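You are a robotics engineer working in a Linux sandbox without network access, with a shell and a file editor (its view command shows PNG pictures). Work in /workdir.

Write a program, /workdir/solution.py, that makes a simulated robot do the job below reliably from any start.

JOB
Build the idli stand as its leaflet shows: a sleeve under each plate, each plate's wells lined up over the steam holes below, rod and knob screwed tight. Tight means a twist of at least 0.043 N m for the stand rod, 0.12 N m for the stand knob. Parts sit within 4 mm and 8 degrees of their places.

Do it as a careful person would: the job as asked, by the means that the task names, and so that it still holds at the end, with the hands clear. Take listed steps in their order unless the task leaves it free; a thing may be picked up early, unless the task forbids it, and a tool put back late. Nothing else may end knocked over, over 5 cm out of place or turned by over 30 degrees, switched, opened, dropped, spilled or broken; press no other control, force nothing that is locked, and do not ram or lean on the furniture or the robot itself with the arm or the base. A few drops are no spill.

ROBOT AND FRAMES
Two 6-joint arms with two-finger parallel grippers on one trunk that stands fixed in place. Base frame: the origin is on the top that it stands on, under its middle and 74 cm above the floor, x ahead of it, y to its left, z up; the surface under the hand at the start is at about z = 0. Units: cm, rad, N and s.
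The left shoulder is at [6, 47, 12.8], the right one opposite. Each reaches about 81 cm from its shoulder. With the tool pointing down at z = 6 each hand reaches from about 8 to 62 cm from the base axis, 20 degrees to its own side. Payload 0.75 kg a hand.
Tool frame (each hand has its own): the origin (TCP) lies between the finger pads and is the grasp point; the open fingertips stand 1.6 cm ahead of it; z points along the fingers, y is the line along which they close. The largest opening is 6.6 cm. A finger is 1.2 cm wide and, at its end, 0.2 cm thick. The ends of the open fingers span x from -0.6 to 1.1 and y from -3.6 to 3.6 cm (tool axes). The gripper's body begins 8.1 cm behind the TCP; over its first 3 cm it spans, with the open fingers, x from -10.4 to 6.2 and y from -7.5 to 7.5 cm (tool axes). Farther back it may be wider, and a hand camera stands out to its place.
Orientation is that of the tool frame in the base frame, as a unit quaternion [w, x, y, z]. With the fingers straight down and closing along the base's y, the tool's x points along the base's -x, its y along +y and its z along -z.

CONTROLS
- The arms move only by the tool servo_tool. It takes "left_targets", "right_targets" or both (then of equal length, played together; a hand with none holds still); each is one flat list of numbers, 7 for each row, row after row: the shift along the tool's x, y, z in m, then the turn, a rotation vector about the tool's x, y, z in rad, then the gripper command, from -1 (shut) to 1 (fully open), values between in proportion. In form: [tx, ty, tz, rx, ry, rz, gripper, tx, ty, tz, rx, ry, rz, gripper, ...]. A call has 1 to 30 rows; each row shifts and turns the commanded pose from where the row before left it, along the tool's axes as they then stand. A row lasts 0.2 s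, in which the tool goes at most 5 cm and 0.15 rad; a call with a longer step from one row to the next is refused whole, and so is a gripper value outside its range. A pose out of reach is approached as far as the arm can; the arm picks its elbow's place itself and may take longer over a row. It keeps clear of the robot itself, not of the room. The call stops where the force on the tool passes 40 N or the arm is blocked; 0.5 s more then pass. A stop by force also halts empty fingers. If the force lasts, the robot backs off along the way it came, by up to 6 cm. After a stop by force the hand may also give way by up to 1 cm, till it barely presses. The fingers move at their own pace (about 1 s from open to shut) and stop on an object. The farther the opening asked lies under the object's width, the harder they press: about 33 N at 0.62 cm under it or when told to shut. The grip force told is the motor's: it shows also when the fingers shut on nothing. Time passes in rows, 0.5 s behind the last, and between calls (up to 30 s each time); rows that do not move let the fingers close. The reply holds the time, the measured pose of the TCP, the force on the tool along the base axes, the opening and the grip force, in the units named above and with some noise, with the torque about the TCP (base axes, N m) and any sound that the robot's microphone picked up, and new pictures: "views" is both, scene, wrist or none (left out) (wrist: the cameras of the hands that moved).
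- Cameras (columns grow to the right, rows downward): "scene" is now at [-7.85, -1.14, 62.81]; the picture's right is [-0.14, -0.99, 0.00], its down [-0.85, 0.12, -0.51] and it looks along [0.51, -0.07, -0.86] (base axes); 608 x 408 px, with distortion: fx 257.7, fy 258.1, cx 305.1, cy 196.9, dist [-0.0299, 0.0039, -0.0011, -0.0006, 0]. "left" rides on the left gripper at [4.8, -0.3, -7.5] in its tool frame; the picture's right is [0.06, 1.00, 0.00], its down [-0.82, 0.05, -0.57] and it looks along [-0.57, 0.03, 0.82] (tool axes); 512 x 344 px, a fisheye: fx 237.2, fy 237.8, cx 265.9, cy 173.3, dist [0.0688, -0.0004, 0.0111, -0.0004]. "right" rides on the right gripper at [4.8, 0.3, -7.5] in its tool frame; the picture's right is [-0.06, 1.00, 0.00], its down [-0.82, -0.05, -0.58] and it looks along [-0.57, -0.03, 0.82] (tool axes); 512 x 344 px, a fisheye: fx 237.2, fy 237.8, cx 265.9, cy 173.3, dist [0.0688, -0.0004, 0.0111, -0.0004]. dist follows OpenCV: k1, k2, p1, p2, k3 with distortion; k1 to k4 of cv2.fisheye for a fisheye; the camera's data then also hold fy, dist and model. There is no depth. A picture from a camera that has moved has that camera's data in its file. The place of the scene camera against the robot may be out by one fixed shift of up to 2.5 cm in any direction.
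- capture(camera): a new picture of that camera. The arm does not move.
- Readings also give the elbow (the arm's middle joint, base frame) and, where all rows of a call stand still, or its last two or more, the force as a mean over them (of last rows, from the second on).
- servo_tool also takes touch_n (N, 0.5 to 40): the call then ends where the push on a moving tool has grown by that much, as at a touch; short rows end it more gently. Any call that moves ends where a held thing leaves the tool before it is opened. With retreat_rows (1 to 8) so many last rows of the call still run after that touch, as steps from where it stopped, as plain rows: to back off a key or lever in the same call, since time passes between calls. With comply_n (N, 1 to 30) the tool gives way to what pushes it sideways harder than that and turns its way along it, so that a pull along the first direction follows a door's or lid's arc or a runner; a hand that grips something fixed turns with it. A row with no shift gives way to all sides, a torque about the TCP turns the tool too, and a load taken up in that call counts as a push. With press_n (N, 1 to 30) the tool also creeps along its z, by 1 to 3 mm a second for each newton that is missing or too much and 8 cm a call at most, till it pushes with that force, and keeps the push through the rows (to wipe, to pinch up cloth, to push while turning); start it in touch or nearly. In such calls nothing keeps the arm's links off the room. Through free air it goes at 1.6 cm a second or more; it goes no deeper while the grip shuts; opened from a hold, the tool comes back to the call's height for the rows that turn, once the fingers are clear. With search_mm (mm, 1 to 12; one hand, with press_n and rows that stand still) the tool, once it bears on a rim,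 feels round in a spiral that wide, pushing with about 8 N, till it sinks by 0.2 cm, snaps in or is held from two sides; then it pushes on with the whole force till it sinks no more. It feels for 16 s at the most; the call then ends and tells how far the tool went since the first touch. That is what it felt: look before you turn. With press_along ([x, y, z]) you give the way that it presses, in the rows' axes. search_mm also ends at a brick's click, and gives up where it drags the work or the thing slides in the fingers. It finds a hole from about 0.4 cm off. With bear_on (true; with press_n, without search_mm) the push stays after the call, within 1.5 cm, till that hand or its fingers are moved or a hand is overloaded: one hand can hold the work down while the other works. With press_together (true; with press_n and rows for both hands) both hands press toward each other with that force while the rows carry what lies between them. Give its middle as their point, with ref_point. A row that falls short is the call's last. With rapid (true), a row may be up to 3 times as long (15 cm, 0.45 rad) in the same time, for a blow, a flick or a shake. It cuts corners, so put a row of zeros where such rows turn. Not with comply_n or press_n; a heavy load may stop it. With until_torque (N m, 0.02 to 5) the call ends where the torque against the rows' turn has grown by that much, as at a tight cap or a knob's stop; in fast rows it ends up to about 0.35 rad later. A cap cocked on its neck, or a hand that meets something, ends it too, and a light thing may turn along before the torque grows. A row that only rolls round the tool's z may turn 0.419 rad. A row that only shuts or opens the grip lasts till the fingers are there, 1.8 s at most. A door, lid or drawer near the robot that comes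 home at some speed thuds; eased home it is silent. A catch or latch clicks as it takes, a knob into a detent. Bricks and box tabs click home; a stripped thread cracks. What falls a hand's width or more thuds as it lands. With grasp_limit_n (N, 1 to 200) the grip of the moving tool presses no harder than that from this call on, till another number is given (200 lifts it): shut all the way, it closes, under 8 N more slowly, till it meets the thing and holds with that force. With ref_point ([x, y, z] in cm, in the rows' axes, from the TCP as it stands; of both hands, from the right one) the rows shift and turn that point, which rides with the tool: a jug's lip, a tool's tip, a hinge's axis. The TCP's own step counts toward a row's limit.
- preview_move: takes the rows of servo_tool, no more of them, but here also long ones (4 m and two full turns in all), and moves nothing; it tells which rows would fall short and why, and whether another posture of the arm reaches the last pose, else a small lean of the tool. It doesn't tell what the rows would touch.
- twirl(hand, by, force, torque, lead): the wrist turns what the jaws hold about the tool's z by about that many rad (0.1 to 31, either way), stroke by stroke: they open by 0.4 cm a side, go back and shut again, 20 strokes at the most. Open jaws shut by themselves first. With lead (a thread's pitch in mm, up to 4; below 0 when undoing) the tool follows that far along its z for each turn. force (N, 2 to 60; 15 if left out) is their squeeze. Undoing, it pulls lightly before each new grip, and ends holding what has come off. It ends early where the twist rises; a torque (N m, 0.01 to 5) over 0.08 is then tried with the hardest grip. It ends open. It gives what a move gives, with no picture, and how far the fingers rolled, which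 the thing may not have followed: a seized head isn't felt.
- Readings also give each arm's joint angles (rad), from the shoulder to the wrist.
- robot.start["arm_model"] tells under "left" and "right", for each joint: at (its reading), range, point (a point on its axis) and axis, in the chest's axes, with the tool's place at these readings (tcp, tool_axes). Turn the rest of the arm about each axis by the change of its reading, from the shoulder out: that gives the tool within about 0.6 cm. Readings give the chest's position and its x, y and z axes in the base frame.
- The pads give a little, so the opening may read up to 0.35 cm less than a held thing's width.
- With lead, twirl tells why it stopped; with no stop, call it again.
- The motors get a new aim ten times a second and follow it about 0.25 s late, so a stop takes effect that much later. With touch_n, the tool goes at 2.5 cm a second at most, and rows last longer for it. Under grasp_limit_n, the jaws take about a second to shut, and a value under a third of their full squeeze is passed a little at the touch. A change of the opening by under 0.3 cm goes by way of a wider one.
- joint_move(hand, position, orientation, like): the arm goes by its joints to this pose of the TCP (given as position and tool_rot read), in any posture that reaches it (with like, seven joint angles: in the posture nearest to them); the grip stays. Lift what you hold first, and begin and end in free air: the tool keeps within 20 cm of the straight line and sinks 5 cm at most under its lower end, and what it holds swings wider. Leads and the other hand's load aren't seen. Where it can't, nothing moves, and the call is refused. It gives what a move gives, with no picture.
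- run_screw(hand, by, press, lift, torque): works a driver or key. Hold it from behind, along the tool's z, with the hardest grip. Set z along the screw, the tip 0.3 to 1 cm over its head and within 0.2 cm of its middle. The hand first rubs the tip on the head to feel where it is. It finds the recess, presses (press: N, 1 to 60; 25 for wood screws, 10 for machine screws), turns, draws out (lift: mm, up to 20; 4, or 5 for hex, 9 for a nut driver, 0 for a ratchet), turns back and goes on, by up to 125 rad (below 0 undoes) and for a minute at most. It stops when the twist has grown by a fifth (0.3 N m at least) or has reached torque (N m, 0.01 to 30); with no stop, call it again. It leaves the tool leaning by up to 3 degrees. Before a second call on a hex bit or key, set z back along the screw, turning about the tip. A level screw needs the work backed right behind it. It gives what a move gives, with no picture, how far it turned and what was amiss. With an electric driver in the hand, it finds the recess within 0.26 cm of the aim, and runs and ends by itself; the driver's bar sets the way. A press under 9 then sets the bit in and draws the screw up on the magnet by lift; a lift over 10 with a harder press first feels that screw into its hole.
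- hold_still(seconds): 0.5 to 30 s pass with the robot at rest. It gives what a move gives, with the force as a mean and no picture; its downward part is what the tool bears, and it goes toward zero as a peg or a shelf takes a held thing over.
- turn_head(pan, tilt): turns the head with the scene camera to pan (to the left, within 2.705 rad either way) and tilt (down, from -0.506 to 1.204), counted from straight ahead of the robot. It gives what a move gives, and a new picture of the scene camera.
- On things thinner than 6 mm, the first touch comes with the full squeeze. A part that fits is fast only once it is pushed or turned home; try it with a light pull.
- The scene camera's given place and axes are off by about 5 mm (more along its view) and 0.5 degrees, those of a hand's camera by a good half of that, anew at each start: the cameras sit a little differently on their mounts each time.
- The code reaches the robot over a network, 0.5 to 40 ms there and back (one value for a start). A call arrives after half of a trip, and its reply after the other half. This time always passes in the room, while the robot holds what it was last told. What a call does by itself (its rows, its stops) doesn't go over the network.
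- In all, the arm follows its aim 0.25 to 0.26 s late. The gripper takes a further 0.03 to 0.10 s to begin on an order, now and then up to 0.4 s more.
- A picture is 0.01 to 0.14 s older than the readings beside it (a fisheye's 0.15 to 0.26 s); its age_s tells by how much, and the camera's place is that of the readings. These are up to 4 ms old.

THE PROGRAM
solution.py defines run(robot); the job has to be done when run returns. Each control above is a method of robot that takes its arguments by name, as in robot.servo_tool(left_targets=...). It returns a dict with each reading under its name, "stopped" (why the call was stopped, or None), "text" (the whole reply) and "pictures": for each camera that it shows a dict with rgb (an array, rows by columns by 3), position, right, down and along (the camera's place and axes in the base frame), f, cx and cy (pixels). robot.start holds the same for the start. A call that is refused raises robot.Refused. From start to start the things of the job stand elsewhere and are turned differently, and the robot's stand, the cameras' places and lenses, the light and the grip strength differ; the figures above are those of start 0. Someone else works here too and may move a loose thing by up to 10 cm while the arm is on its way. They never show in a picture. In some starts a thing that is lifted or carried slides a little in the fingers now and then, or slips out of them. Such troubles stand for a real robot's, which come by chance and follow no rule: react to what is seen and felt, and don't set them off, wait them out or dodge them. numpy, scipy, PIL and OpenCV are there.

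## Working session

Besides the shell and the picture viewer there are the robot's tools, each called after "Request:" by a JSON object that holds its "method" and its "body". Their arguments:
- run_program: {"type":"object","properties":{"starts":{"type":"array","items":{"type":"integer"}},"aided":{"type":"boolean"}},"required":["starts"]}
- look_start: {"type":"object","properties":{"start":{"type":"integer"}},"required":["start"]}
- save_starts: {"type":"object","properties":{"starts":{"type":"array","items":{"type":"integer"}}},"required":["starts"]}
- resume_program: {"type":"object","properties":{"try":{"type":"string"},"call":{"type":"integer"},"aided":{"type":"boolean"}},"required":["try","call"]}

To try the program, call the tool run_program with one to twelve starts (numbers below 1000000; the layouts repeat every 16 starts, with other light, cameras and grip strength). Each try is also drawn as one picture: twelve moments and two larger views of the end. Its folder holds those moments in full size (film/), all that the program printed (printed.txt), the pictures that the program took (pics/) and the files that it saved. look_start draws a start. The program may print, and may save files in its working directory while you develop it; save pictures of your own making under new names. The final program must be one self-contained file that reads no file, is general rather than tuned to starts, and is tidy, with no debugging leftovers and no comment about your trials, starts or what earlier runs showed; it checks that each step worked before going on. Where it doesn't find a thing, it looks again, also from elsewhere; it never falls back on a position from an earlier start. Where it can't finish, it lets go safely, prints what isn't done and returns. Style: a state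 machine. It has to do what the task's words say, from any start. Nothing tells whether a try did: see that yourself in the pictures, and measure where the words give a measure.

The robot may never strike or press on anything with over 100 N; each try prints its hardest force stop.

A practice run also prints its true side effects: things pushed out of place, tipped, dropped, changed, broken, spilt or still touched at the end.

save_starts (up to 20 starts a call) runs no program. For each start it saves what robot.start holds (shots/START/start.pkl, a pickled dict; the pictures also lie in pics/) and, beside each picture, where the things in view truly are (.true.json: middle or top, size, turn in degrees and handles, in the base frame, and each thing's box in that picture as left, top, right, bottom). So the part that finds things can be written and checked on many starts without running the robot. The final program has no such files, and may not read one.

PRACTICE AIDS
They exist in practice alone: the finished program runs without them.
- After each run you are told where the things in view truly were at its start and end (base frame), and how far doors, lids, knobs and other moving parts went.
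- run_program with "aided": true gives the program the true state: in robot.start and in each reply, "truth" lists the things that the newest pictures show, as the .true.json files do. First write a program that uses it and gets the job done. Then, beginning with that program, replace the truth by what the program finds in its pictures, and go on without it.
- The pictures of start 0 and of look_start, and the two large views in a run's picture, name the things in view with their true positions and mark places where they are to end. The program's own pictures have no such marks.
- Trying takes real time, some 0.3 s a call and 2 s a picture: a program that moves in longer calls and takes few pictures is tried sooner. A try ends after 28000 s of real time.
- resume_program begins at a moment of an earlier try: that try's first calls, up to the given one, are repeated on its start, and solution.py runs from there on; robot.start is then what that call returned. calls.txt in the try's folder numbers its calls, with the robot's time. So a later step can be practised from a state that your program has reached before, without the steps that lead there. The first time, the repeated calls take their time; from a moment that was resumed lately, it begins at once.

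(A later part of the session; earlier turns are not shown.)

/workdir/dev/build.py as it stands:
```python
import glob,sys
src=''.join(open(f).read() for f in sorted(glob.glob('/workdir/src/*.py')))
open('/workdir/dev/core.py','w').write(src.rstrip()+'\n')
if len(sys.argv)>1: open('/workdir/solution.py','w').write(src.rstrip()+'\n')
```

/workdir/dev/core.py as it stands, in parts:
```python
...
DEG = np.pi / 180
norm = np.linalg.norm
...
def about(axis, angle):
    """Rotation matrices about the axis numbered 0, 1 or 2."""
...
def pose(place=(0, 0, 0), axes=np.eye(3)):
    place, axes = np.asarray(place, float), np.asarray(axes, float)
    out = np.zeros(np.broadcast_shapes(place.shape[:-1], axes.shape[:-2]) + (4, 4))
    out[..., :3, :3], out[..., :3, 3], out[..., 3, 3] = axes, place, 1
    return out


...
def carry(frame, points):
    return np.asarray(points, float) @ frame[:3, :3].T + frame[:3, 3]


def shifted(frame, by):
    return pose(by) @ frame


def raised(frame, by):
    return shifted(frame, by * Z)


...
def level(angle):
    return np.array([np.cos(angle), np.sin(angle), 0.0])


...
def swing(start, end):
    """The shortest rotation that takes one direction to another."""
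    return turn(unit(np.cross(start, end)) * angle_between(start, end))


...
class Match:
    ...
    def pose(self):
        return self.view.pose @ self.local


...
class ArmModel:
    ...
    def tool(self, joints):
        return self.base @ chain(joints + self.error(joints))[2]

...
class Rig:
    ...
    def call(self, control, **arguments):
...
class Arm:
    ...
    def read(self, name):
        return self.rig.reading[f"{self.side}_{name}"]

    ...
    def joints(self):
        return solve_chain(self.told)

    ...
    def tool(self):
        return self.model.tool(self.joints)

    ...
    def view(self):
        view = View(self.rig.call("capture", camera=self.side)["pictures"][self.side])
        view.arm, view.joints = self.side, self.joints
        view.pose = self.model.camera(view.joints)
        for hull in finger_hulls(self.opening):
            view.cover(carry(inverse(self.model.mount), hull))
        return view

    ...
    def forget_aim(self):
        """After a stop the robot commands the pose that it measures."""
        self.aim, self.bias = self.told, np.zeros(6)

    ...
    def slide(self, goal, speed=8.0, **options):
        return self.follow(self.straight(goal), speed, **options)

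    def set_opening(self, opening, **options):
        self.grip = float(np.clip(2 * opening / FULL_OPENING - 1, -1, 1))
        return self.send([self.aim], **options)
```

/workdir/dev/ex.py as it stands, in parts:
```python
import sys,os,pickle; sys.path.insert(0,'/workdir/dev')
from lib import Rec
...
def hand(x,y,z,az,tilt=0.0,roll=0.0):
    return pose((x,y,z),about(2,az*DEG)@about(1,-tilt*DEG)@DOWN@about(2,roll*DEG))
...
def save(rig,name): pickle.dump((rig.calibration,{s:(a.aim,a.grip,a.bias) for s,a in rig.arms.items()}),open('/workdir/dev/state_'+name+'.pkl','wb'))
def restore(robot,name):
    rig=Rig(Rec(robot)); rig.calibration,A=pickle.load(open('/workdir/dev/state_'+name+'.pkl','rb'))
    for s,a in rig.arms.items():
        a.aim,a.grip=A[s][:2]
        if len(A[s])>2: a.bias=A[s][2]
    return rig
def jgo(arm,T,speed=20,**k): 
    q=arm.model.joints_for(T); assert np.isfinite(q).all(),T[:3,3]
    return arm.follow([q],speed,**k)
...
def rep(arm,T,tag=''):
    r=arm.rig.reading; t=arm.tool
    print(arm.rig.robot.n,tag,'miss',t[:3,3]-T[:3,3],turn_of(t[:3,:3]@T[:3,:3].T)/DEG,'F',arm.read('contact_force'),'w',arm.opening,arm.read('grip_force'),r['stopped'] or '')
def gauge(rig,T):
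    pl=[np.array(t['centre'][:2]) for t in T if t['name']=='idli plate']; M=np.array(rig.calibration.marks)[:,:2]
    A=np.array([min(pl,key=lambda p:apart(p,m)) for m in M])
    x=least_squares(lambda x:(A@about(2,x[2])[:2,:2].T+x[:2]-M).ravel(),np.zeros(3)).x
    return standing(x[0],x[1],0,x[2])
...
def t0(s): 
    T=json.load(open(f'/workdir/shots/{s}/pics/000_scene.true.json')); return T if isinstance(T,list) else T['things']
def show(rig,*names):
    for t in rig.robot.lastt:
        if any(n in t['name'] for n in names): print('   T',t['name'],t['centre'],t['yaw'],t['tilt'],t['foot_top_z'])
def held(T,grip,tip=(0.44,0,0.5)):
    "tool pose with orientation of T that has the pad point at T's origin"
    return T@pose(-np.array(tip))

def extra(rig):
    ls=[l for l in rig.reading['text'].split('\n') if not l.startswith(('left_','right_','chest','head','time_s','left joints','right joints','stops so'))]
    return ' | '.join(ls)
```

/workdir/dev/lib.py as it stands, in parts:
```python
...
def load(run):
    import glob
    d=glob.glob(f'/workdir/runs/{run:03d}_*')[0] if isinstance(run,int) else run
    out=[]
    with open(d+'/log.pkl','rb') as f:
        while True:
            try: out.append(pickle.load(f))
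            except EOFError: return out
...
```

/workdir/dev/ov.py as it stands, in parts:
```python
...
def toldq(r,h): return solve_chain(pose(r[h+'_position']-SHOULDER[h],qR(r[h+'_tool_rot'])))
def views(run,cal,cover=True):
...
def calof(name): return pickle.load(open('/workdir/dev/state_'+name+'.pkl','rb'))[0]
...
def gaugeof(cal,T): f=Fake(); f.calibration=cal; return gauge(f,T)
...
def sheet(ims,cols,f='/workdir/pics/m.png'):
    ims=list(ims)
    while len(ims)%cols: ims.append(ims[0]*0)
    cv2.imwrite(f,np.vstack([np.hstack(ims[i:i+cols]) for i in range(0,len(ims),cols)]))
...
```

View /workdir/pics/m.png

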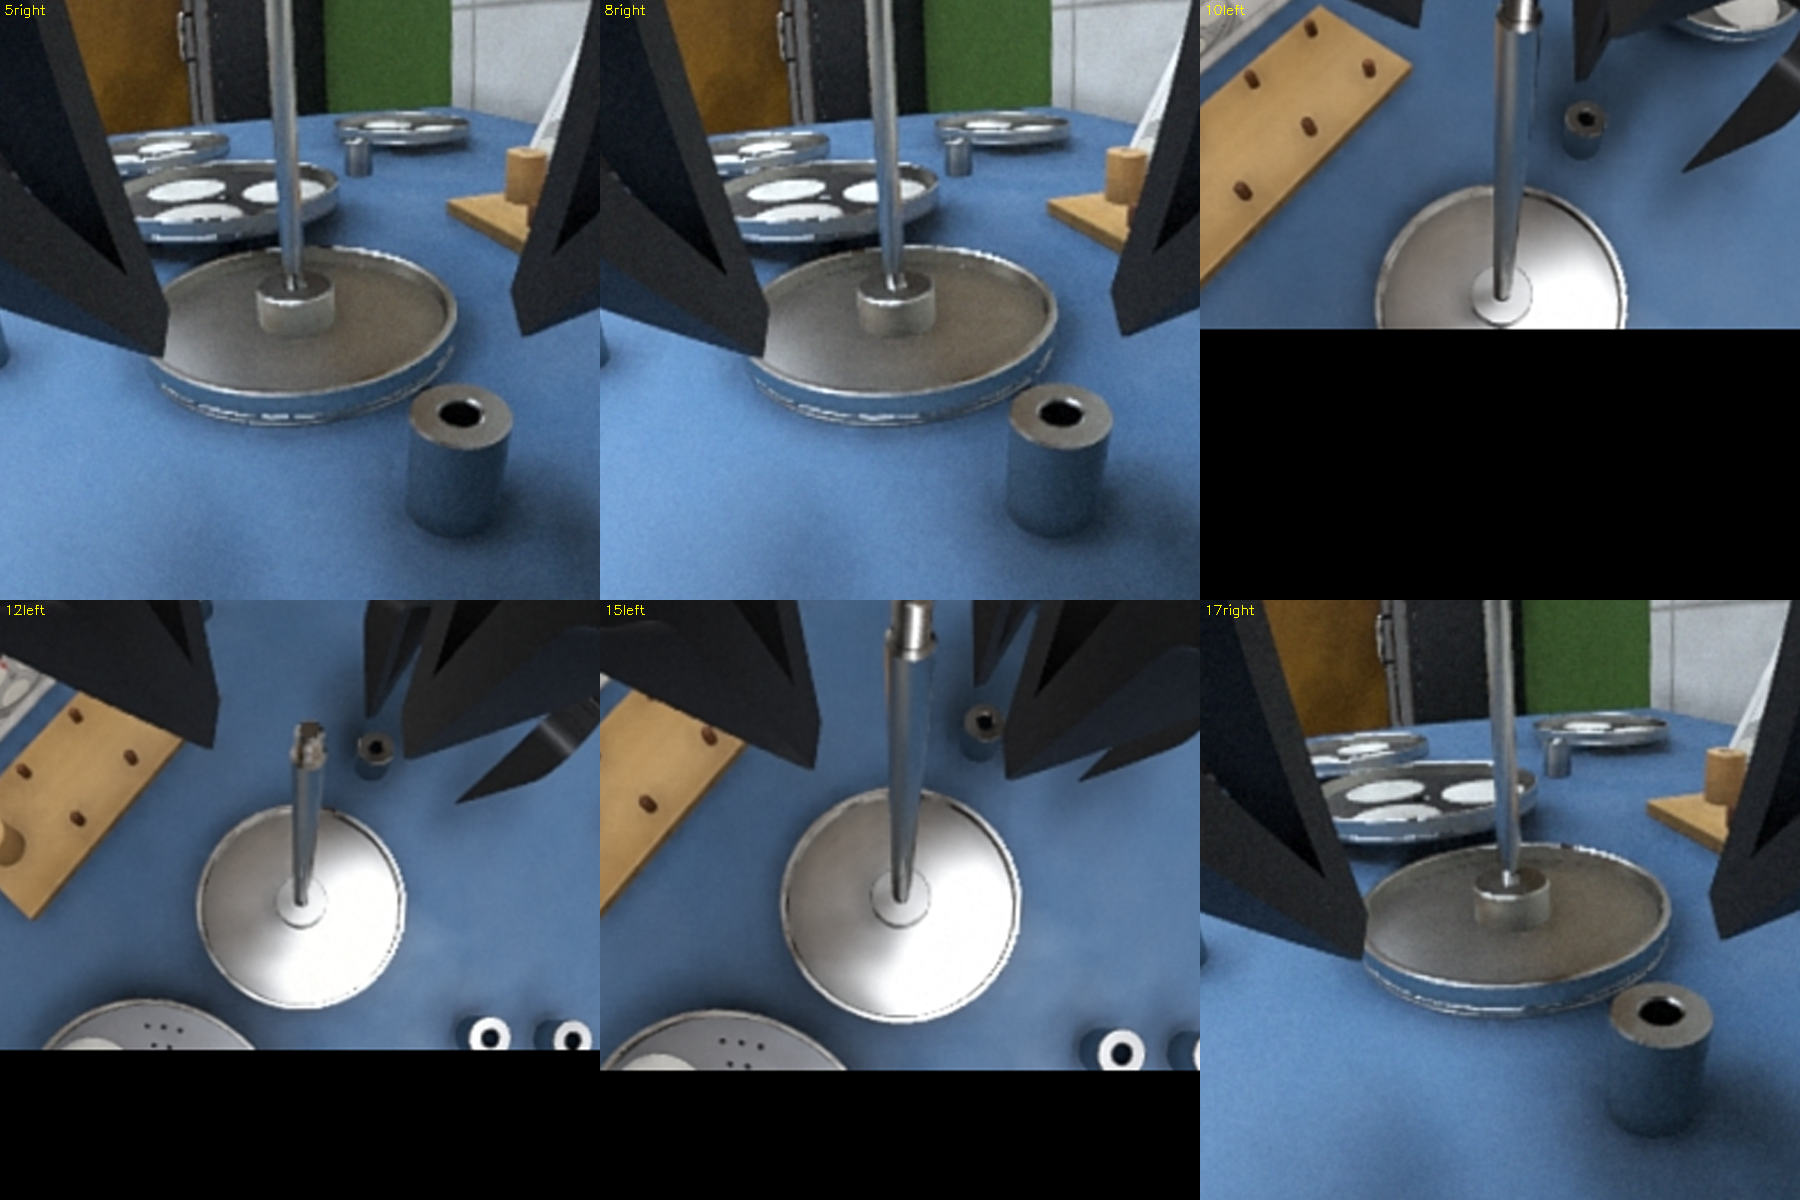

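```bash
cd /workdir && cat >> dev/ex.py <<'E'

def rimgrip(centre,r,ztip,az,tilt,side):
    "tool pose pinching a wall; lowest fingertip corner at ztip; side=+1: grip point lies left of the centre seen along az"
    T=hand(0,0,0,az,tilt); p=np.array([centre[0],centre[1],ztip])+side*r*level((az+90)*DEG)
    c=T[:3,:3]@[1.0,0,1.6]; m=T[:3,:3]@[0.6,0,1.3]
    return shifted(T,p-np.array([m[0],m[1],c[2]]))
def roll(arm,angle,dz=0,rate=.41,**k):
    n=int(abs(angle)/rate)+1
    rows=[0,0,dz/n/100,0,0,angle/n,arm.grip]*n
    r=arm.rig.call('servo_tool',**{arm.side+'_targets':rows},**k)
    arm.aim=arm.aim@pose((0,0,dz),about(2,angle))
    if r['stopped']: arm.forget_aim()
    return r
E
cat > solution.py <<'E'
import sys; sys.path.insert(0,'/workdir/dev')
from ex import *
def run(robot):
    rig=restore(robot,'rod3'); L,R=rig.arms['left'],rig.arms['right']; G=gauge(rig,t0(0))
    foot=carry(G,[29.9,6.5,0])
    T=rimgrip(foot,5.57,0.5,66,35,-1)
    R.grip=2*2.0/6.6-1
    R.slide(raised(T,5)); R.view()
    for d in (2,1,0): R.slide(raised(T,d),4)
    rep(R,T); R.set_opening(0); rep(R,T); R.view(); show(rig,'rod','foot')
    L.set_opening(1.8); T=L.tool; print(L.joints)
    roll(L,-2.7-L.joints[5]); print(L.joints)
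    save(rig,'rod4'); print('saved',rig.robot.n)
    for k in range(7):
        L.set_opening(0,grasp_limit_n=15); a=L.joints[5]; t=rig.reading['time_s']
        r=roll(L,5.4,0.09,until_torque=0.06); print(k,L.joints[5]-a,L.read('moment'),L.read('contact_force'),L.tool[:3,3],L.opening,r['stopped'],extra(rig)[:200])
        R.view(); show(rig,'rod','foot')
        L.set_opening(1.8); roll(L,-2.7-L.joints[5]); print('   dt',rig.reading['time_s']-t)
E
python3 dev/build.py
```

```text
(no output)
```

Request:
{"method": "resume_program", "body": {"try": "018_start0", "call": 104, "aided": true}}

```text
start 0: the program ran to its end; ended at 187 s after 44 calls; force stops 0; side effects: idli foot is still touched; idli rod is still touched; picture: runs/019_start0/film.png
truly, at the start (base frame, cm): idli stand foot middle [29.8, 6.6, 0.9], turned -90.0 degrees; spacer sleeve middle [30.9, -3.2, 1.4], turned -56.0 degrees; idli plate middle [29.2, 21.0, 1.2], turned -90.0 degrees; spacer sleeve middle [17.9, 7.9, 1.4], turned -7.0 degrees; idli plate middle [28.7, -20.2, 1.2], turned -68.0 degrees; spacer sleeve middle [41.0, 28.7, 1.4], turned -178.0 degrees; idli plate middle [25.3, 39.4, 1.2], turned -17.0 degrees; spacer sleeve middle [13.3, -8.1, 1.4], turned -135.0 degrees; idli plate middle [26.3, -43.8, 1.2], turned 135.0 degrees; spacer sleeve middle [47.9, -7.0, 1.4], turned 36.0 degrees; idli plate middle [50.0, 39.5, 1.2], turned -3.0 degrees; spacer sleeve middle [13.7, 6.1, 1.4], turned -176.0 degrees; idli plate middle [48.3, -31.2, 1.2], turned 93.0 degrees; stand rod middle [46.0, 14.4, 11.6], turned -91.0 degrees; stand knob middle [13.5, -19.7, 1.6], turned 64.0 degrees; sleeve holder middle [46.1, 7.3, 2.0], turned -91.0 degrees
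truly, at the end (base frame, cm): idli stand foot middle [30.9, 7.6, 1.6], turned -100.0 degrees; spacer sleeve middle [30.9, -3.2, 1.4], turned -56.0 degrees; idli plate middle [29.2, 21.0, 1.2], turned -90.0 degrees; spacer sleeve middle [17.9, 7.9, 1.4], turned -7.0 degrees; idli plate middle [28.7, -20.2, 1.2], turned -68.0 degrees; spacer sleeve middle [41.0, 28.7, 1.4], turned -178.0 degrees; idli plate middle [25.3, 39.4, 1.2], turned -17.0 degrees; spacer sleeve middle [13.3, -8.1, 1.4], turned -135.0 degrees; idli plate middle [26.3, -43.8, 1.2], turned 135.0 degrees; spacer sleeve middle [47.9, -7.0, 1.4], turned 36.0 degrees; idli plate middle [50.0, 39.5, 1.2], turned -3.0 degrees; spacer sleeve middle [13.7, 6.1, 1.4], turned -176.0 degrees; idli plate middle [48.3, -31.2, 1.2], turned 93.0 degrees; stand rod middle [29.6, 7.6, 12.3], turned -158.0 degrees; stand knob middle [13.5, -19.7, 1.6], turned 64.0 degrees; sleeve holder middle [46.0, 7.3, 2.0], turned -91.0 degrees
0.0, 1.8]
   T stand rod [30.4, 7.3, 11.8] -114.0 0 [1.2, 22.3]
[-1.06  0.37  1.14  0.03  1.59 -0.01]
[-1.06  0.37  1.15  0.03  1.59 -2.69]
saved 9
0 5.389793922723611 [-0.12, -0.11, 0.0] [2.3, 0.3, -6.2] [29.68  6.8  20.4 ] 0.56 None 
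   T idli stand foot [29.8, 7.6, 1.0] -99.0 1 [-0.1, 2.1]
   T stand rod [29.6, 7.4, 11.8] -60.0 1 [1.3, 22.4]
   dt 8.5
1 1.811387874002465 [-0.07, -0.09, -0.02] [-1.9, -0.1, -0.5] [29.14  6.44 20.56] 0.0 stopped in row 7 (left hand): the held thing left the tool; the commanded pose is now the measured one stopped in row 7 (left hand): the held thing left the tool; the commanded pose is now the measured one
   T idli stand foot [30.1, 7.4, 1.3] -99.0 4 [-0.2, 2.7]
   T stand rod [30.5, 6.9, 12.0] -73.0 4 [1.5, 22.6]
   dt 4.300000000000011
2 1.6152494261307593 [0.05, -0.04, -0.01] [-0.7, -0.2, -0.3] [28.96  6.34 20.48] 0.0 stopped in row 6 (left hand): the held thing left the tool; the commanded pose is now the measured one stopped in row 6 (left hand): the held thing left the tool; the commanded pose is now the measured one
   T idli stand foot [30.4, 7.2, 1.0] -99.0 1 [0.0, 2.1]
   T stand rod [30.7, 7.1, 11.8] -117.0 1 [1.2, 22.4]
   dt 4.0
3 1.6113461238100109 [0.1, 0.02, 0.05] [0.9, -3.5, 0.6] [29.07  6.39 20.48] 0.0 stopped in row 6 (left hand): the held thing left the tool; the commanded pose is now the measured one stopped in row 6 (left hand): the held thing left the tool; the commanded pose is now the measured one
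   T idli stand foot [30.8, 7.0, 1.0] -100.0 1 [0.0, 2.0]
   T stand rod [30.9, 7.1, 11.7] -158.0 1 [1.2, 22.3]
   dt 4.200000000000017
4 5.095837488700237 [-0.12, -0.04, -0.03] [-1.8, 3.4, -2.9] [30.2   7.06 20.58] 0.0 stopped in row 14 (left hand): the torque grew by the amount asked; the commanded pose is now the measured one stopped in row 14 (left hand): the torque grew by the amount asked; the commanded pose is now the measured one
   T idli stand foot [31.1, 6.8, 1.3] -99.0 4 [-0.1, 2.7]
   T stand rod [30.8, 6.1, 12.0] 165.0 4 [1.5, 22.6]
   dt 8.400000000000006
5 5.388881876144318 [-0.01, 0.06, 0.05] [3.3, -1.0, 4.0] [30.82  7.3  20.6 ] 0.01 None 
   T idli stand foot [31.4, 6.8, 1.2] -99.0 3 [-0.1, 2.6]
   T stand rod [30.9, 6.3, 12.0] 174.0 3 [1.4, 22.5]
   dt 8.699999999999989
6 5.386341392116432 [0.01, 0.1, 0.03] [3.9, 0.3, 3.5] [30.77  7.28 20.39] 0.0 None 
   T idli stand foot [31.4, 6.7, 1.3] -99.0 4 [-0.1, 2.7]
   T stand rod [31.0, 6.2, 12.0] 176.0 4 [1.4, 22.6]
   dt 7.799999999999983
```

```bash
cd /workdir && head -8 runs/019_start0/printed.txt; cat > /tmp/a.py <<'E'
import sys; sys.path.insert(0,'/workdir/dev')
from ov import *
cal=calof('rod3'); G=gaugeof(cal,t0(0))
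V=views('019_start0',cal); print([(i,v.arm) for i,v,_,_ in V])
sheet([cv2.rotate(v.rgb.astype(np.uint8)[...,::-1].copy(),cv2.ROTATE_180) for i,v,_,_ in V[:3]]+[cv2.resize(cv2.imread(f),(512,344)) for f in sorted(__import__('glob').glob('runs/019_start0/film/*'))[-3:]],3)
E
OMP_NUM_THREADS=1 python3 /tmp/a.py; ls runs/019_start0/film
```

```text
5  miss [ 0.04 -0.01 -0.12] [-0.19  0.04  0.  ] F [0.7, 0.4, 1.9] w 2.03 0.0 
6  miss [-0.06  0.06 -0.14] [ 0.09  0.11 -0.02] F [0.0, -0.2, 5.3] w 0.06 33.0 
   T idli stand foot [30.4, 7.3, 0.9] -99.0 0 [0.0, 1.8]
   T stand rod [30.4, 7.3, 11.8] -114.0 0 [1.2, 22.3]
[-1.06  0.37  1.14  0.03  1.59 -0.01]
[-1.06  0.37  1.15  0.03  1.59 -2.69]
saved 9
0 5.389793922723611 [-0.12, -0.11, 0.0] [2.3, 0.3, -6.2] [29.68  6.8  20.4 ] 0.56 None 
[(2, 'right'), (7, 'right'), (12, 'right'), (17, 'right'), (22, 'right'), (27, 'right'), (32, 'right'), (37, 'right'), (42, 'right')]
00_104s.png
01_110s.png
02_118s.png
03_125s.png
04_132s.png
05_140s.png
06_140s.png
07_148s.png
08_160s.png
09_169s.png
10_179s.png
11_187s.png
```

View /workdir/pics/m.png

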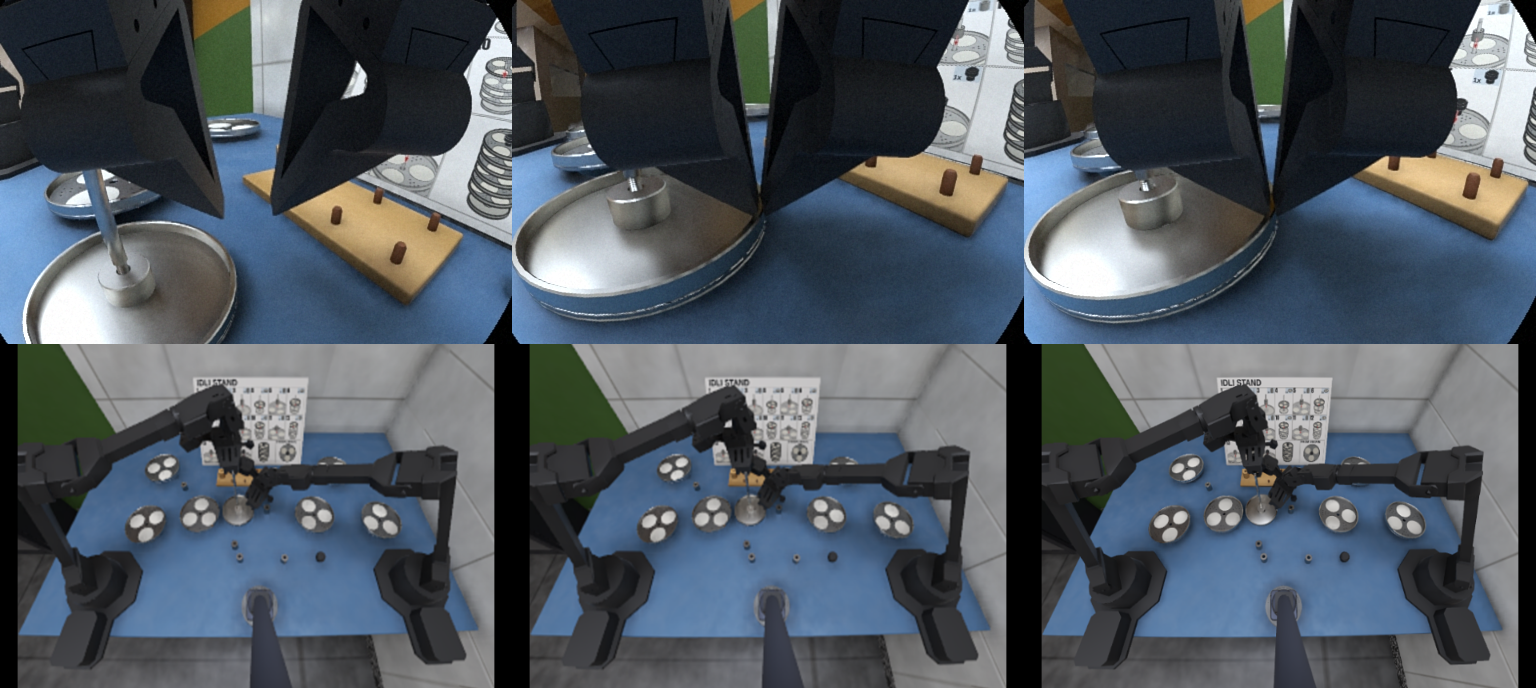

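```bash
cd /workdir && cat > solution.py <<'E'
import sys; sys.path.insert(0,'/workdir/dev')
from ex import *
def tr(rig,n): return [t for t in rig.robot.lastt if n in t['name']][0]
def run(robot):
    rig=restore(robot,'rod4'); L,R=rig.arms['left'],rig.arms['right']; G=gauge(rig,t0(0))
    rod=carry(G,[30.4,7.3,0])
    L.set_opening(3.0)
    T=L.tool; T=pose((rod[0],rod[1],20.3),swing(T[:3,2],-Z)@T[:3,:3])
    L.slide(raised(T,2),5); L.slide(raised(T,1),5); L.slide(T,5); rep(L,T); L.view()
    for k in range(8):
        L.set_opening(0,grasp_limit_n=15); a=L.joints[5]; t=rig.reading['time_s']
        r=roll(L,5.4,0.09,until_torque=0.06); print(k,round(L.joints[5]-a,2),L.read('moment'),L.read('contact_force'),L.tool[:3,3]-T[:3,3],L.opening,(r['stopped'] or '')[:60],extra(rig)[:100] if 'sound' in extra(rig) else '')
        L.set_opening(1.8); R.view(); f,d=tr(rig,'foot'),tr(rig,'rod'); print('     ',f['centre'],f['yaw'],f['tilt'],d['centre'],d['yaw'],d['foot_top_z'])
        roll(L,-2.7-L.joints[5])
E
```

```text
(no output)
```

Request:
{"method": "resume_program", "body": {"try": "019_start0", "call": 113, "aided": true}}

```text
start 0: the program ran to its end; ended at 205 s after 45 calls; force stops 0; side effects: idli foot is still touched; picture: runs/020_start0/film.png
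truly, at the start (base frame, cm): idli stand foot middle [29.8, 6.6, 0.9], turned -90.0 degrees; spacer sleeve middle [30.9, -3.2, 1.4], turned -56.0 degrees; idli plate middle [29.2, 21.0, 1.2], turned -90.0 degrees; spacer sleeve middle [17.9, 7.9, 1.4], turned -7.0 degrees; idli plate middle [28.7, -20.2, 1.2], turned -68.0 degrees; spacer sleeve middle [41.0, 28.7, 1.4], turned -178.0 degrees; idli plate middle [25.3, 39.4, 1.2], turned -17.0 degrees; spacer sleeve middle [13.3, -8.1, 1.4], turned -135.0 degrees; idli plate middle [26.3, -43.8, 1.2], turned 135.0 degrees; spacer sleeve middle [47.9, -7.0, 1.4], turned 36.0 degrees; idli plate middle [50.0, 39.5, 1.2], turned -3.0 degrees; spacer sleeve middle [13.7, 6.1, 1.4], turned -176.0 degrees; idli plate middle [48.3, -31.2, 1.2], turned 93.0 degrees; stand rod middle [46.0, 14.4, 11.6], turned -91.0 degrees; stand knob middle [13.5, -19.7, 1.6], turned 64.0 degrees; sleeve holder middle [46.1, 7.3, 2.0], turned -91.0 degrees
truly, at the end (base frame, cm): idli stand foot middle [30.1, 7.5, 0.9], turned -99.0 degrees; spacer sleeve middle [30.9, -3.2, 1.4], turned -56.0 degrees; idli plate middle [29.2, 21.0, 1.2], turned -90.0 degrees; spacer sleeve middle [17.9, 7.9, 1.4], turned -7.0 degrees; idli plate middle [28.7, -20.2, 1.2], turned -68.0 degrees; spacer sleeve middle [41.0, 28.7, 1.4], turned -178.0 degrees; idli plate middle [25.3, 39.4, 1.2], turned -17.0 degrees; spacer sleeve middle [13.3, -8.1, 1.4], turned -135.0 degrees; idli plate middle [26.3, -43.8, 1.2], turned 135.0 degrees; spacer sleeve middle [47.9, -7.0, 1.4], turned 36.0 degrees; idli plate middle [50.0, 39.5, 1.2], turned -3.0 degrees; spacer sleeve middle [13.7, 6.1, 1.4], turned -176.0 degrees; idli plate middle [48.3, -31.2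, 1.2], turned 93.0 degrees; stand rod middle [30.1, 7.5, 11.2], turned -114.0 degrees; stand knob middle [13.5, -19.7, 1.6], turned 64.0 degrees; sleeve holder middle [46.0, 7.3, 2.0], turned -91.0 degrees
4  miss [ 0.03  0.04 -0.15] [0.28 0.17 0.02] F [2.7, -5.0, 1.5] w 3.01 0.1 
0 5.4 [-0.08, 0.02, 0.05] [-0.4, 0.2, -0.1] [-0.15  0.09 -0.22] 0.69  
      [30.2, 7.4, 0.9] -100.0 0 [30.2, 7.4, 11.7] -56.0 [1.1, 22.2]
1 5.39 [0.06, 0.05, 0.03] [2.3, -2.6, 0.6] [-0.2   0.06 -0.2 ] 0.69  
      [30.1, 7.4, 0.9] -99.0 0 [30.1, 7.4, 11.6] -6.0 [1.0, 22.2]
2 5.39 [-0.15, 0.0, 0.0] [0.9, -1.3, -0.1] [-0.22  0.09 -0.2 ] 0.69  
      [30.1, 7.4, 0.9] -99.0 0 [30.1, 7.4, 11.5] 43.0 [1.0, 22.1]
3 5.39 [-0.07, 0.05, 0.02] [0.7, -1.7, -0.2] [-0.15  0.06 -0.24] 0.69  
      [30.1, 7.4, 0.9] -99.0 0 [30.1, 7.4, 11.4] 99.0 [0.9, 22.0]
4 5.39 [-0.15, -0.12, -0.01] [-0.5, 0.9, -0.4] [-0.18  0.08 -0.36] 0.69  
      [30.1, 7.4, 0.9] -99.0 0 [30.1, 7.4, 11.3] 156.0 [0.8, 21.9]
5 5.39 [-0.05, -0.05, -0.01] [0.1, -1.5, 0.3] [-0.25  0.12 -0.47] 0.69  
      [30.1, 7.4, 0.9] -99.0 0 [30.1, 7.4, 11.3] -151.0 [0.7, 21.8]
6 5.38 [0.05, 0.18, 0.08] [-1.2, -1.8, -0.1] [-0.25  0.15 -0.63] 0.69  
      [30.1, 7.5, 0.9] -99.0 0 [30.1, 7.5, 11.2] -103.0 [0.6, 21.7]
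7 5.39 [0.13, 0.03, 0.0] [-0.1, -2.3, 2.7] [-0.11  0.07 -0.6 ] 0.69  
      [30.1, 7.5, 0.9] -99.0 0 [30.1, 7.5, 11.2] -114.0 [0.6, 21.7]
```

```bash
cd /workdir
cat > /tmp/a.py <<'E'
import sys; sys.path.insert(0,'/workdir/dev')
from ov import *
L=load('/workdir/runs/020_start0')
for i,(nm,kw,r,_) in enumerate(L):
    if nm=='servo_tool' and i>5:
        rows=np.reshape(kw['left_targets'],(-1,7))
        print(i,round(rows[:,5].sum(),3),rows[-1,6].round(2),round(toldq(r,'left')[5],4),r['left_joint angles'][6],r['left_moment'][2],r['left_grip_force'],r['time_s'])
print(L[-4][2]['text'])
E
OMP_NUM_THREADS=1 python3 /tmp/a.py; tail -8 runs/020_start0/calls.txt
```

```text
6 0.0 -1.0 -2.6858 2.684 -0.05 25.4 131.6
7 5.4 -1.0 2.7101 -2.71 0.05 25.4 135.0
8 0.0 -0.45 2.7129 -2.712 -0.03 0.0 136.0
10 -5.413 -0.45 -2.6912 2.691 0.0 0.0 139.3
11 0.0 -1.0 -2.7029 2.7 0.01 26.6 140.5
12 5.4 -1.0 2.6915 -2.691 0.03 25.8 143.8
13 0.0 -0.45 2.6994 -2.7 0.02 0.0 144.8
15 -5.399 -0.45 -2.691 2.69 -0.01 0.1 148.2
16 0.0 -1.0 -2.6996 2.698 0.0 27.5 149.3
17 5.4 -1.0 2.6914 -2.691 0.0 27.7 153.0
18 0.0 -0.45 2.6977 -2.698 -0.02 0.1 154.0
20 -5.398 -0.45 -2.6889 2.69 0.0 0.0 157.4
21 0.0 -1.0 -2.6984 2.697 0.02 27.6 158.7
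22 5.4 -1.0 2.6943 -2.693 0.02 27.7 162.0
23 0.0 -0.45 2.7027 -2.704 0.02 0.1 163.0
25 -5.403 -0.45 -2.6922 2.691 0.0 0.0 166.3
26 0.0 -1.0 -2.698 2.698 0.01 28.3 167.7
27 5.4 -1.0 2.6957 -2.697 -0.01 27.8 171.0
28 0.0 -0.45 2.6975 -2.698 -0.01 0.2 172.0
30 -5.397 -0.45 -2.6929 2.691 -0.05 0.1 175.6
31 0.0 -1.0 -2.694 2.695 -0.02 27.7 176.9
32 5.4 -1.0 2.6966 -2.697 -0.01 26.5 180.2
33 0.0 -0.45 2.7002 -2.7 0.03 0.0 181.2
35 -5.4 -0.45 -2.6889 2.688 -0.01 0.0 184.5
36 0.0 -1.0 -2.6979 2.697 0.0 27.2 185.7
37 5.4 -1.0 2.6853 -2.686 0.08 27.7 189.0
38 0.0 -0.45 2.698 -2.698 0.0 0.1 190.0
40 -5.398 -0.45 -2.686 2.683 -0.01 0.1 193.3
41 0.0 -1.0 -2.6954 2.695 0.02 27.0 194.5
42 5.4 -1.0 2.6992 -2.698 0.0 26.5 200.2
43 0.0 -0.45 2.7077 -2.709 0.04 0.1 201.2
45 -5.408 -0.45 -2.6982 2.697 -0.01 0.1 204.6
time_s: 200.2
left_position: [29.98, 6.75, 19.58]
left_tool_rot: [0.005, 0.954, -0.298, 0.03]
left_contact_force: [-0.1, -2.3, 2.7]
left_moment: [0.13, 0.03, 0.0]
left_grip_width: 0.69
left_grip_force: 26.5
left_joint angles: [1.049, 0.347, 0.0, 1.206, -0.035, 1.536, -2.698]
left_elbow: [13.9, 33.32, 38.99]
right_position: [35.97, 3.14, 2.64]
right_tool_rot: [0.247, -0.482, 0.819, 0.189]
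right_contact_force: [-0.8, 0.4, 3.0]
right_moment: [0.05, -0.07, -0.05]
right_grip_width: 0.06
right_grip_force: 32.7
right_joint angles: [0.993, 0.578, 0.0, 1.552, 0.288, 0.407, -0.302]
right_elbow: [17.69, -29.08, 34.7]
left joints allow a turn about the tool's z of: [0.349, -5.76]
chest position: [-0.01, 0.0, 12.78]
chest axes: [[1.0, 0.0, 0.0001], [0.0, 1.0, 0.0], [-0.0001, 0.0, 1.0]]
head pan, tilt: [0.0, 1.0]
stops so far: 1
151 190.0 s servo_tool
152 190.0 s capture
153 193.3 s servo_tool
154 194.5 s servo_tool
155 200.2 s servo_tool
156 201.2 s servo_tool
157 201.2 s capture
158 204.6 s servo_tool
```

```bash
cd /workdir && cat > solution.py <<'E'
import sys; sys.path.insert(0,'/workdir/dev')
from ex import *
def tr(rig,n): return [t for t in rig.robot.lastt if n in t['name']][0]
def run(robot):
    rig=restore(robot,'rod4'); L,R=rig.arms['left'],rig.arms['right']; L.forget_aim(); L.grip=-.45
    def look():
        R.view(); f,d=tr(rig,'foot'),tr(rig,'rod'); print('     ',f['centre'],f['yaw'],f['tilt'],d['centre'],d['yaw'],d['foot_top_z'])
    for k,(ut,rate,ang) in enumerate([(.02,.1,.8),(.03,.1,.8),(.04,.1,.8),(.05,.1,.8),(.06,.1,.8),(None,.1,.6),(None,.4,.8)]):
        L.set_opening(0,grasp_limit_n=200); a=L.joints[5]; t=rig.reading['time_s']; m0=L.read('moment')[2]
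        r=roll(L,ang,0,rate,**({'until_torque':ut} if ut else {})); print(ut,round(L.joints[5]-a,3),m0,L.read('moment')[2],L.read('grip_force'),round(r['time_s']-t,1),(r['stopped'] or '')[:70],extra(rig)[:100] if 'sound' in extra(rig) else '')
        L.set_opening(1.8)
        if k in(0,2,4,6): look()
    roll(L,-2.-L.joints[5])
    for tq in (.05,.1):
        t=rig.reading['time_s']; rig.call('twirl',hand='left',by=2.,force=33.,torque=tq,lead=1.0); print(rig.reading['time_s']-t,extra(rig)); look()
E
```

```text
(no output)
```

Request:
{"method": "resume_program", "body": {"try": "020_start0", "call": 158, "aided": true}}

```text
start 0: the program ran to its end; ended at 255 s after 30 calls; force stops 0; side effects: idli foot is still touched; picture: runs/021_start0/film.png
truly, at the start (base frame, cm): idli stand foot middle [29.8, 6.6, 0.9], turned -90.0 degrees; spacer sleeve middle [30.9, -3.2, 1.4], turned -56.0 degrees; idli plate middle [29.2, 21.0, 1.2], turned -90.0 degrees; spacer sleeve middle [17.9, 7.9, 1.4], turned -7.0 degrees; idli plate middle [28.7, -20.2, 1.2], turned -68.0 degrees; spacer sleeve middle [41.0, 28.7, 1.4], turned -178.0 degrees; idli plate middle [25.3, 39.4, 1.2], turned -17.0 degrees; spacer sleeve middle [13.3, -8.1, 1.4], turned -135.0 degrees; idli plate middle [26.3, -43.8, 1.2], turned 135.0 degrees; spacer sleeve middle [47.9, -7.0, 1.4], turned 36.0 degrees; idli plate middle [50.0, 39.5, 1.2], turned -3.0 degrees; spacer sleeve middle [13.7, 6.1, 1.4], turned -176.0 degrees; idli plate middle [48.3, -31.2, 1.2], turned 93.0 degrees; stand rod middle [46.0, 14.4, 11.6], turned -91.0 degrees; stand knob middle [13.5, -19.7, 1.6], turned 64.0 degrees; sleeve holder middle [46.1, 7.3, 2.0], turned -91.0 degrees
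truly, at the end (base frame, cm): idli stand foot middle [30.0, 7.5, 0.9], turned -99.0 degrees; spacer sleeve middle [30.9, -3.2, 1.4], turned -56.0 degrees; idli plate middle [29.2, 21.0, 1.2], turned -90.0 degrees; spacer sleeve middle [17.9, 7.9, 1.4], turned -7.0 degrees; idli plate middle [28.7, -20.2, 1.2], turned -68.0 degrees; spacer sleeve middle [41.0, 28.7, 1.4], turned -178.0 degrees; idli plate middle [25.3, 39.4, 1.2], turned -17.0 degrees; spacer sleeve middle [13.3, -8.1, 1.4], turned -135.0 degrees; idli plate middle [26.3, -43.8, 1.2], turned 135.0 degrees; spacer sleeve middle [47.9, -7.0, 1.4], turned 36.0 degrees; idli plate middle [50.0, 39.5, 1.2], turned -3.0 degrees; spacer sleeve middle [13.7, 6.1, 1.4], turned -176.0 degrees; idli plate middle [48.3, -31.2, 1.2], turned 93.0 degrees; stand rod middle [30.0, 7.5, 11.2], turned -114.0 degrees; stand knob middle [13.5, -19.7, 1.6], turned 64.0 degrees; sleeve holder middle [46.0, 7.3, 2.0], turned -91.0 degrees
0.02 0.22 0.0 -0.11 33.1 1.6 stopped in row 4 (left hand): the torque grew by the amount asked; the 
      [30.1, 7.4, 0.9] -99.0 0 [30.1, 7.4, 11.2] -114.0 [0.6, 21.7]
0.03 0.038 -0.01 -0.04 32.3 1.0 stopped in row 3 (left hand): the torque grew by the amount asked; the 
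0.04 0.034 -0.03 -0.04 32.5 1.0 stopped in row 3 (left hand): the torque grew by the amount asked; the 
      [30.1, 7.4, 0.9] -99.0 0 [30.1, 7.4, 11.2] -114.0 [0.6, 21.7]
0.05 0.024 -0.02 -0.05 32.5 0.9 stopped in row 2 (left hand): the torque grew by the amount asked; the 
0.06 0.032 -0.04 -0.02 33.8 1.0 stopped in row 3 (left hand): the torque grew by the amount asked; the 
      [30.1, 7.4, 0.9] -99.0 0 [30.1, 7.4, 11.2] -114.0 [0.6, 21.7]
None 0.578 -0.01 0.14 33.0 1.7  
None 0.79 0.05 0.03 33.6 1.2  
      [30.1, 7.4, 0.9] -99.0 0 [30.1, 7.4, 11.2] -114.0 [0.6, 21.7]
11.400000000000006 fingers rolled: 0.0 | strokes: 2 | stopped: the twist at the wrist rose to the torque asked for
      [30.0, 7.5, 0.9] -99.0 0 [30.0, 7.5, 11.2] -114.0 [0.6, 21.7]
15.699999999999989 fingers rolled: 2.007 | strokes: 3
      [30.0, 7.5, 0.9] -99.0 0 [30.0, 7.5, 11.2] -114.0 [0.6, 21.7]
```

```bash
cd /workdir
cat >> dev/ex.py <<'E'
def tr(rig,n,near=None):
    c=[t for t in rig.robot.lastt if n in t['name']]
    if not c: return None
    return c[0] if near is None else min(c,key=lambda t:norm(np.array(t['centre'])-near))
def tell(rig,n,near=None):
    t=tr(rig,n,near); print('   T',n,*([t['centre'],t['yaw'],t['tilt'],t['foot_top_z']] if t else []))
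E
cat > solution.py <<'E'
import sys; sys.path.insert(0,'/workdir/dev')
from ex import *
def run(robot):
    rig=restore(robot,'rod4'); L,R=rig.arms['left'],rig.arms['right']; L.forget_aim(); L.grip=1.; G=gauge(rig,t0(0))
    rod=carry(G,[30.0,7.5,0])
    L.slide(raised(L.tool,7)); R.set_opening(2); R.slide(raised(R.tool,4)); R.slide(shifted(R.tool,[0,-14,8]),15)
    jgo(L,hand(22,20,28,-70,35))
    s=carry(G,[17.9,7.9,1.9]); T=held(hand(*s,-73,35),0,(.3,0,.3)); L.grip=2*4.2/6.6-1
    L.slide(shifted(T,[-1,4,7]),15); L.view()
    for d in (3,1.5,.6,0): L.slide(raised(T,d),6)
    rep(L,T); L.set_opening(0); rep(L,T); L.view(); tell(rig,'sleeve',s)
    L.slide(raised(T,8),15); L.slide(hand(23,16,26,-60,35),15); L.view()
    T=held(hand(rod[0],rod[1],21.7+1.9,-59,35),0,(.3,0,.3))
    for d in (4,2.7,1.6,.9): L.slide(raised(T,d),8)
    L.view(); rep(L,T); tell(rig,'sleeve',rod+[0,0,24]); tell(rig,'rod'); save(rig,'sl1'); print('saved',rig.robot.n)
    for d in (.4,-.3,-1,-2,-3.5): L.slide(raised(T,d),4,free=False); rep(L,raised(T,d),d)
    L.view(); tell(rig,'sleeve',rod+[0,0,20]); tell(rig,'rod')
    L.slide(raised(T,-12),5,free=False); rep(L,raised(T,-12)); L.view(); tell(rig,'sleeve',rod+[0,0,12]); tell(rig,'rod')
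    L.set_opening(3.6); print(extra(rig)); L.slide(shifted(L.tool,-6*level(-59*DEG)),10);  L.view(); tell(rig,'sleeve',rod+[0,0,3]); tell(rig,'rod')
    L.slide(hand(20,28,22,-50,35),20)
    p=carry(G,[28.7,-20.2,0]); T=rimgrip(p,6.85,1.67,50,30,-1)
    R.slide(raised(T,6),15); R.view()
    for d in (3,1.5,.6,0): R.slide(raised(T,d),6)
    rep(R,T); R.set_opening(0); rep(R,T); R.view(); tell(rig,'plate',p)
    R.slide(raised(T,6),8); R.view(); tell(rig,'plate',p)
    R.slide(raised(T,18),15); R.view(); tell(rig,'plate',p+[0,0,18]); save(rig,'pl1'); print('saved',rig.robot.n)
    rig.call('hold_still',seconds=10); R.view(); tell(rig,'plate',p+[0,0,18])
E
```

```text
(no output)
```

Request:
{"method": "resume_program", "body": {"try": "021_start0", "call": 188, "aided": true}}

```text
start 0: the program ran to its end; ended at 313 s after 47 calls; force stops 0; side effects: none; picture: runs/022_start0/film.png
truly, at the start (base frame, cm): idli stand foot middle [29.8, 6.6, 0.9], turned -90.0 degrees; spacer sleeve middle [30.9, -3.2, 1.4], turned -56.0 degrees; idli plate middle [29.2, 21.0, 1.2], turned -90.0 degrees; spacer sleeve middle [17.9, 7.9, 1.4], turned -7.0 degrees; idli plate middle [28.7, -20.2, 1.2], turned -68.0 degrees; spacer sleeve middle [41.0, 28.7, 1.4], turned -178.0 degrees; idli plate middle [25.3, 39.4, 1.2], turned -17.0 degrees; spacer sleeve middle [13.3, -8.1, 1.4], turned -135.0 degrees; idli plate middle [26.3, -43.8, 1.2], turned 135.0 degrees; spacer sleeve middle [47.9, -7.0, 1.4], turned 36.0 degrees; idli plate middle [50.0, 39.5, 1.2], turned -3.0 degrees; spacer sleeve middle [13.7, 6.1, 1.4], turned -176.0 degrees; idli plate middle [48.3, -31.2, 1.2], turned 93.0 degrees; stand rod middle [46.0, 14.4, 11.6], turned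 -91.0 degrees; stand knob middle [13.5, -19.7, 1.6], turned 64.0 degrees; sleeve holder middle [46.1, 7.3, 2.0], turned -91.0 degrees
truly, at the end (base frame, cm): idli stand foot middle [30.0, 7.5, 0.9], turned -99.0 degrees; spacer sleeve middle [30.9, -3.2, 1.4], turned -56.0 degrees; idli plate middle [29.2, 21.0, 1.2], turned -90.0 degrees; spacer sleeve middle [30.0, 7.5, 3.2], turned 7.0 degrees; idli plate middle [23.2, -13.7, 1.2], turned -68.0 degrees; spacer sleeve middle [41.0, 28.7, 1.4], turned -178.0 degrees; idli plate middle [25.3, 39.4, 1.2], turned -17.0 degrees; spacer sleeve middle [13.3, -8.1, 1.4], turned -135.0 degrees; idli plate middle [26.3, -43.8, 1.2], turned 135.0 degrees; spacer sleeve middle [47.9, -7.0, 1.4], turned 36.0 degrees; idli plate middle [50.0, 39.5, 1.2], turned -3.0 degrees; spacer sleeve middle [13.7, 6.1, 1.4], turned -176.0 degrees; idli plate middle [48.3, -31.2, 1.2], turned 93.0 degrees; stand rod middle [30.0, 7.5, 11.2], turned -114.0 degrees; stand knob middle [13.5, -19.7, 1.6], turned 64.0 degrees; sleeve holder middle [46.0, 7.3, 2.0], turned -91.0 degrees
11  miss [ 0.1   0.05 -0.02] [ 0.14 -0.03  0.09] F [0.8, -0.5, 0.5] w 4.24 0.1 
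12  miss [ 0.05  0.05 -0.05] [ 0.05  0.06 -0.15] F [-0.9, 0.0, 3.7] w 1.95 33.2 
   T sleeve [17.7, 7.8, 1.4] -5.0 0 [0.0, 2.8]
21  miss [-0.09 -0.04  0.96] [-0.07  0.2  -0.15] F [1.5, -3.0, 0.6] w 1.95 33.2 
   T sleeve [29.9, 7.3, 24.2] 9.0 0 [22.8, 25.6]
   T rod [30.0, 7.5, 11.2] -114.0 0 [0.6, 21.7]
saved 21
22 0.4 miss [ 0.1   0.14 -0.07] [-0.01  0.08  0.32] F [0.3, -0.2, 1.8] w 1.95 32.9 
23 -0.3 miss [ 0.04 -0.    0.01] [ 0.27 -0.11  0.07] F [0.0, 0.0, 1.5] w 1.95 32.7 
24 -1 miss [-0.06 -0.   -0.12] [-0.06  0.14 -0.18] F [-0.5, -1.5, 0.6] w 1.95 33.1 
25 -2 miss [ 0.01  0.02 -0.1 ] [ 0.16  0.06 -0.  ] F [-0.4, -0.4, 2.0] w 1.95 33.3 
26 -3.5 miss [-0.1   0.1  -0.08] [ 0.16 -0.24  0.11] F [-0.2, -0.6, 1.2] w 1.95 33.0 
   T sleeve [29.9, 7.5, 19.7] 9.0 0 [18.3, 21.1]
   T rod [30.0, 7.5, 11.2] -114.0 0 [0.6, 21.7]
28  miss [-0.04  0.04  0.03] [ 0.3   0.   -0.29] F [-0.3, -0.5, 1.0] w 1.95 33.1 
   T sleeve [30.0, 7.4, 11.3] 8.0 0 [9.9, 12.7]
   T rod [30.0, 7.5, 11.2] -114.0 0 [0.6, 21.7]

   T sleeve [30.0, 7.5, 3.2] 7.0 0 [1.8, 4.6]
   T rod [30.0, 7.5, 11.2] -114.0 0 [0.6, 21.7]
39  miss [ 0.03 -0.04 -0.03] [-0.09  0.17  0.2 ] F [-0.6, -0.6, 2.5] w 2.04 0.1 
40  miss [ 0.   -0.   -0.04] [ 0.25  0.23 -0.05] F [-0.4, -0.3, 1.0] w 0.0 22.5 
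   T plate [23.2, -13.7, 1.2] -68.0 0 [0.0, 2.4]
   T plate [23.2, -13.7, 1.2] -68.0 0 [0.0, 2.4]
   T plate [23.2, -13.7, 1.2] -68.0 0 [0.0, 2.4]
saved 45
   T plate [23.2, -13.7, 1.2] -68.0 0 [0.0, 2.4]
```

```bash
cd /workdir
cat > solution.py <<'E'
import sys; sys.path.insert(0,'/workdir/dev')
from ex import *
def run(robot):
    rig=restore(robot,'pl1'); L,R=rig.arms['left'],rig.arms['right']; G=gauge(rig,t0(0))
    rod=carry(G,[30.0,7.5,0]); R.set_opening(2)
    p=carry(G,[23.2,-13.7,0]); T=rimgrip(p,6.85,1.67,62,30,-1)
    R.slide(raised(T,6),15); R.view()
    for d in (3,1.5,.6,0): R.slide(raised(T,d),6)
    rep(R,T); R.set_opening(0); rep(R,T); R.view(); tell(rig,'plate',p)
    R.slide(raised(T,6),8); R.view(); tell(rig,'plate',p)
    R.slide(raised(T,17),15); R.view(); tell(rig,'plate',p+[0,0,18]); save(rig,'pl2'); print('saved',rig.robot.n)
    rig.call('hold_still',seconds=10); R.view(); tell(rig,'plate',p+[0,0,18])
E
```

```text
(no output)
```

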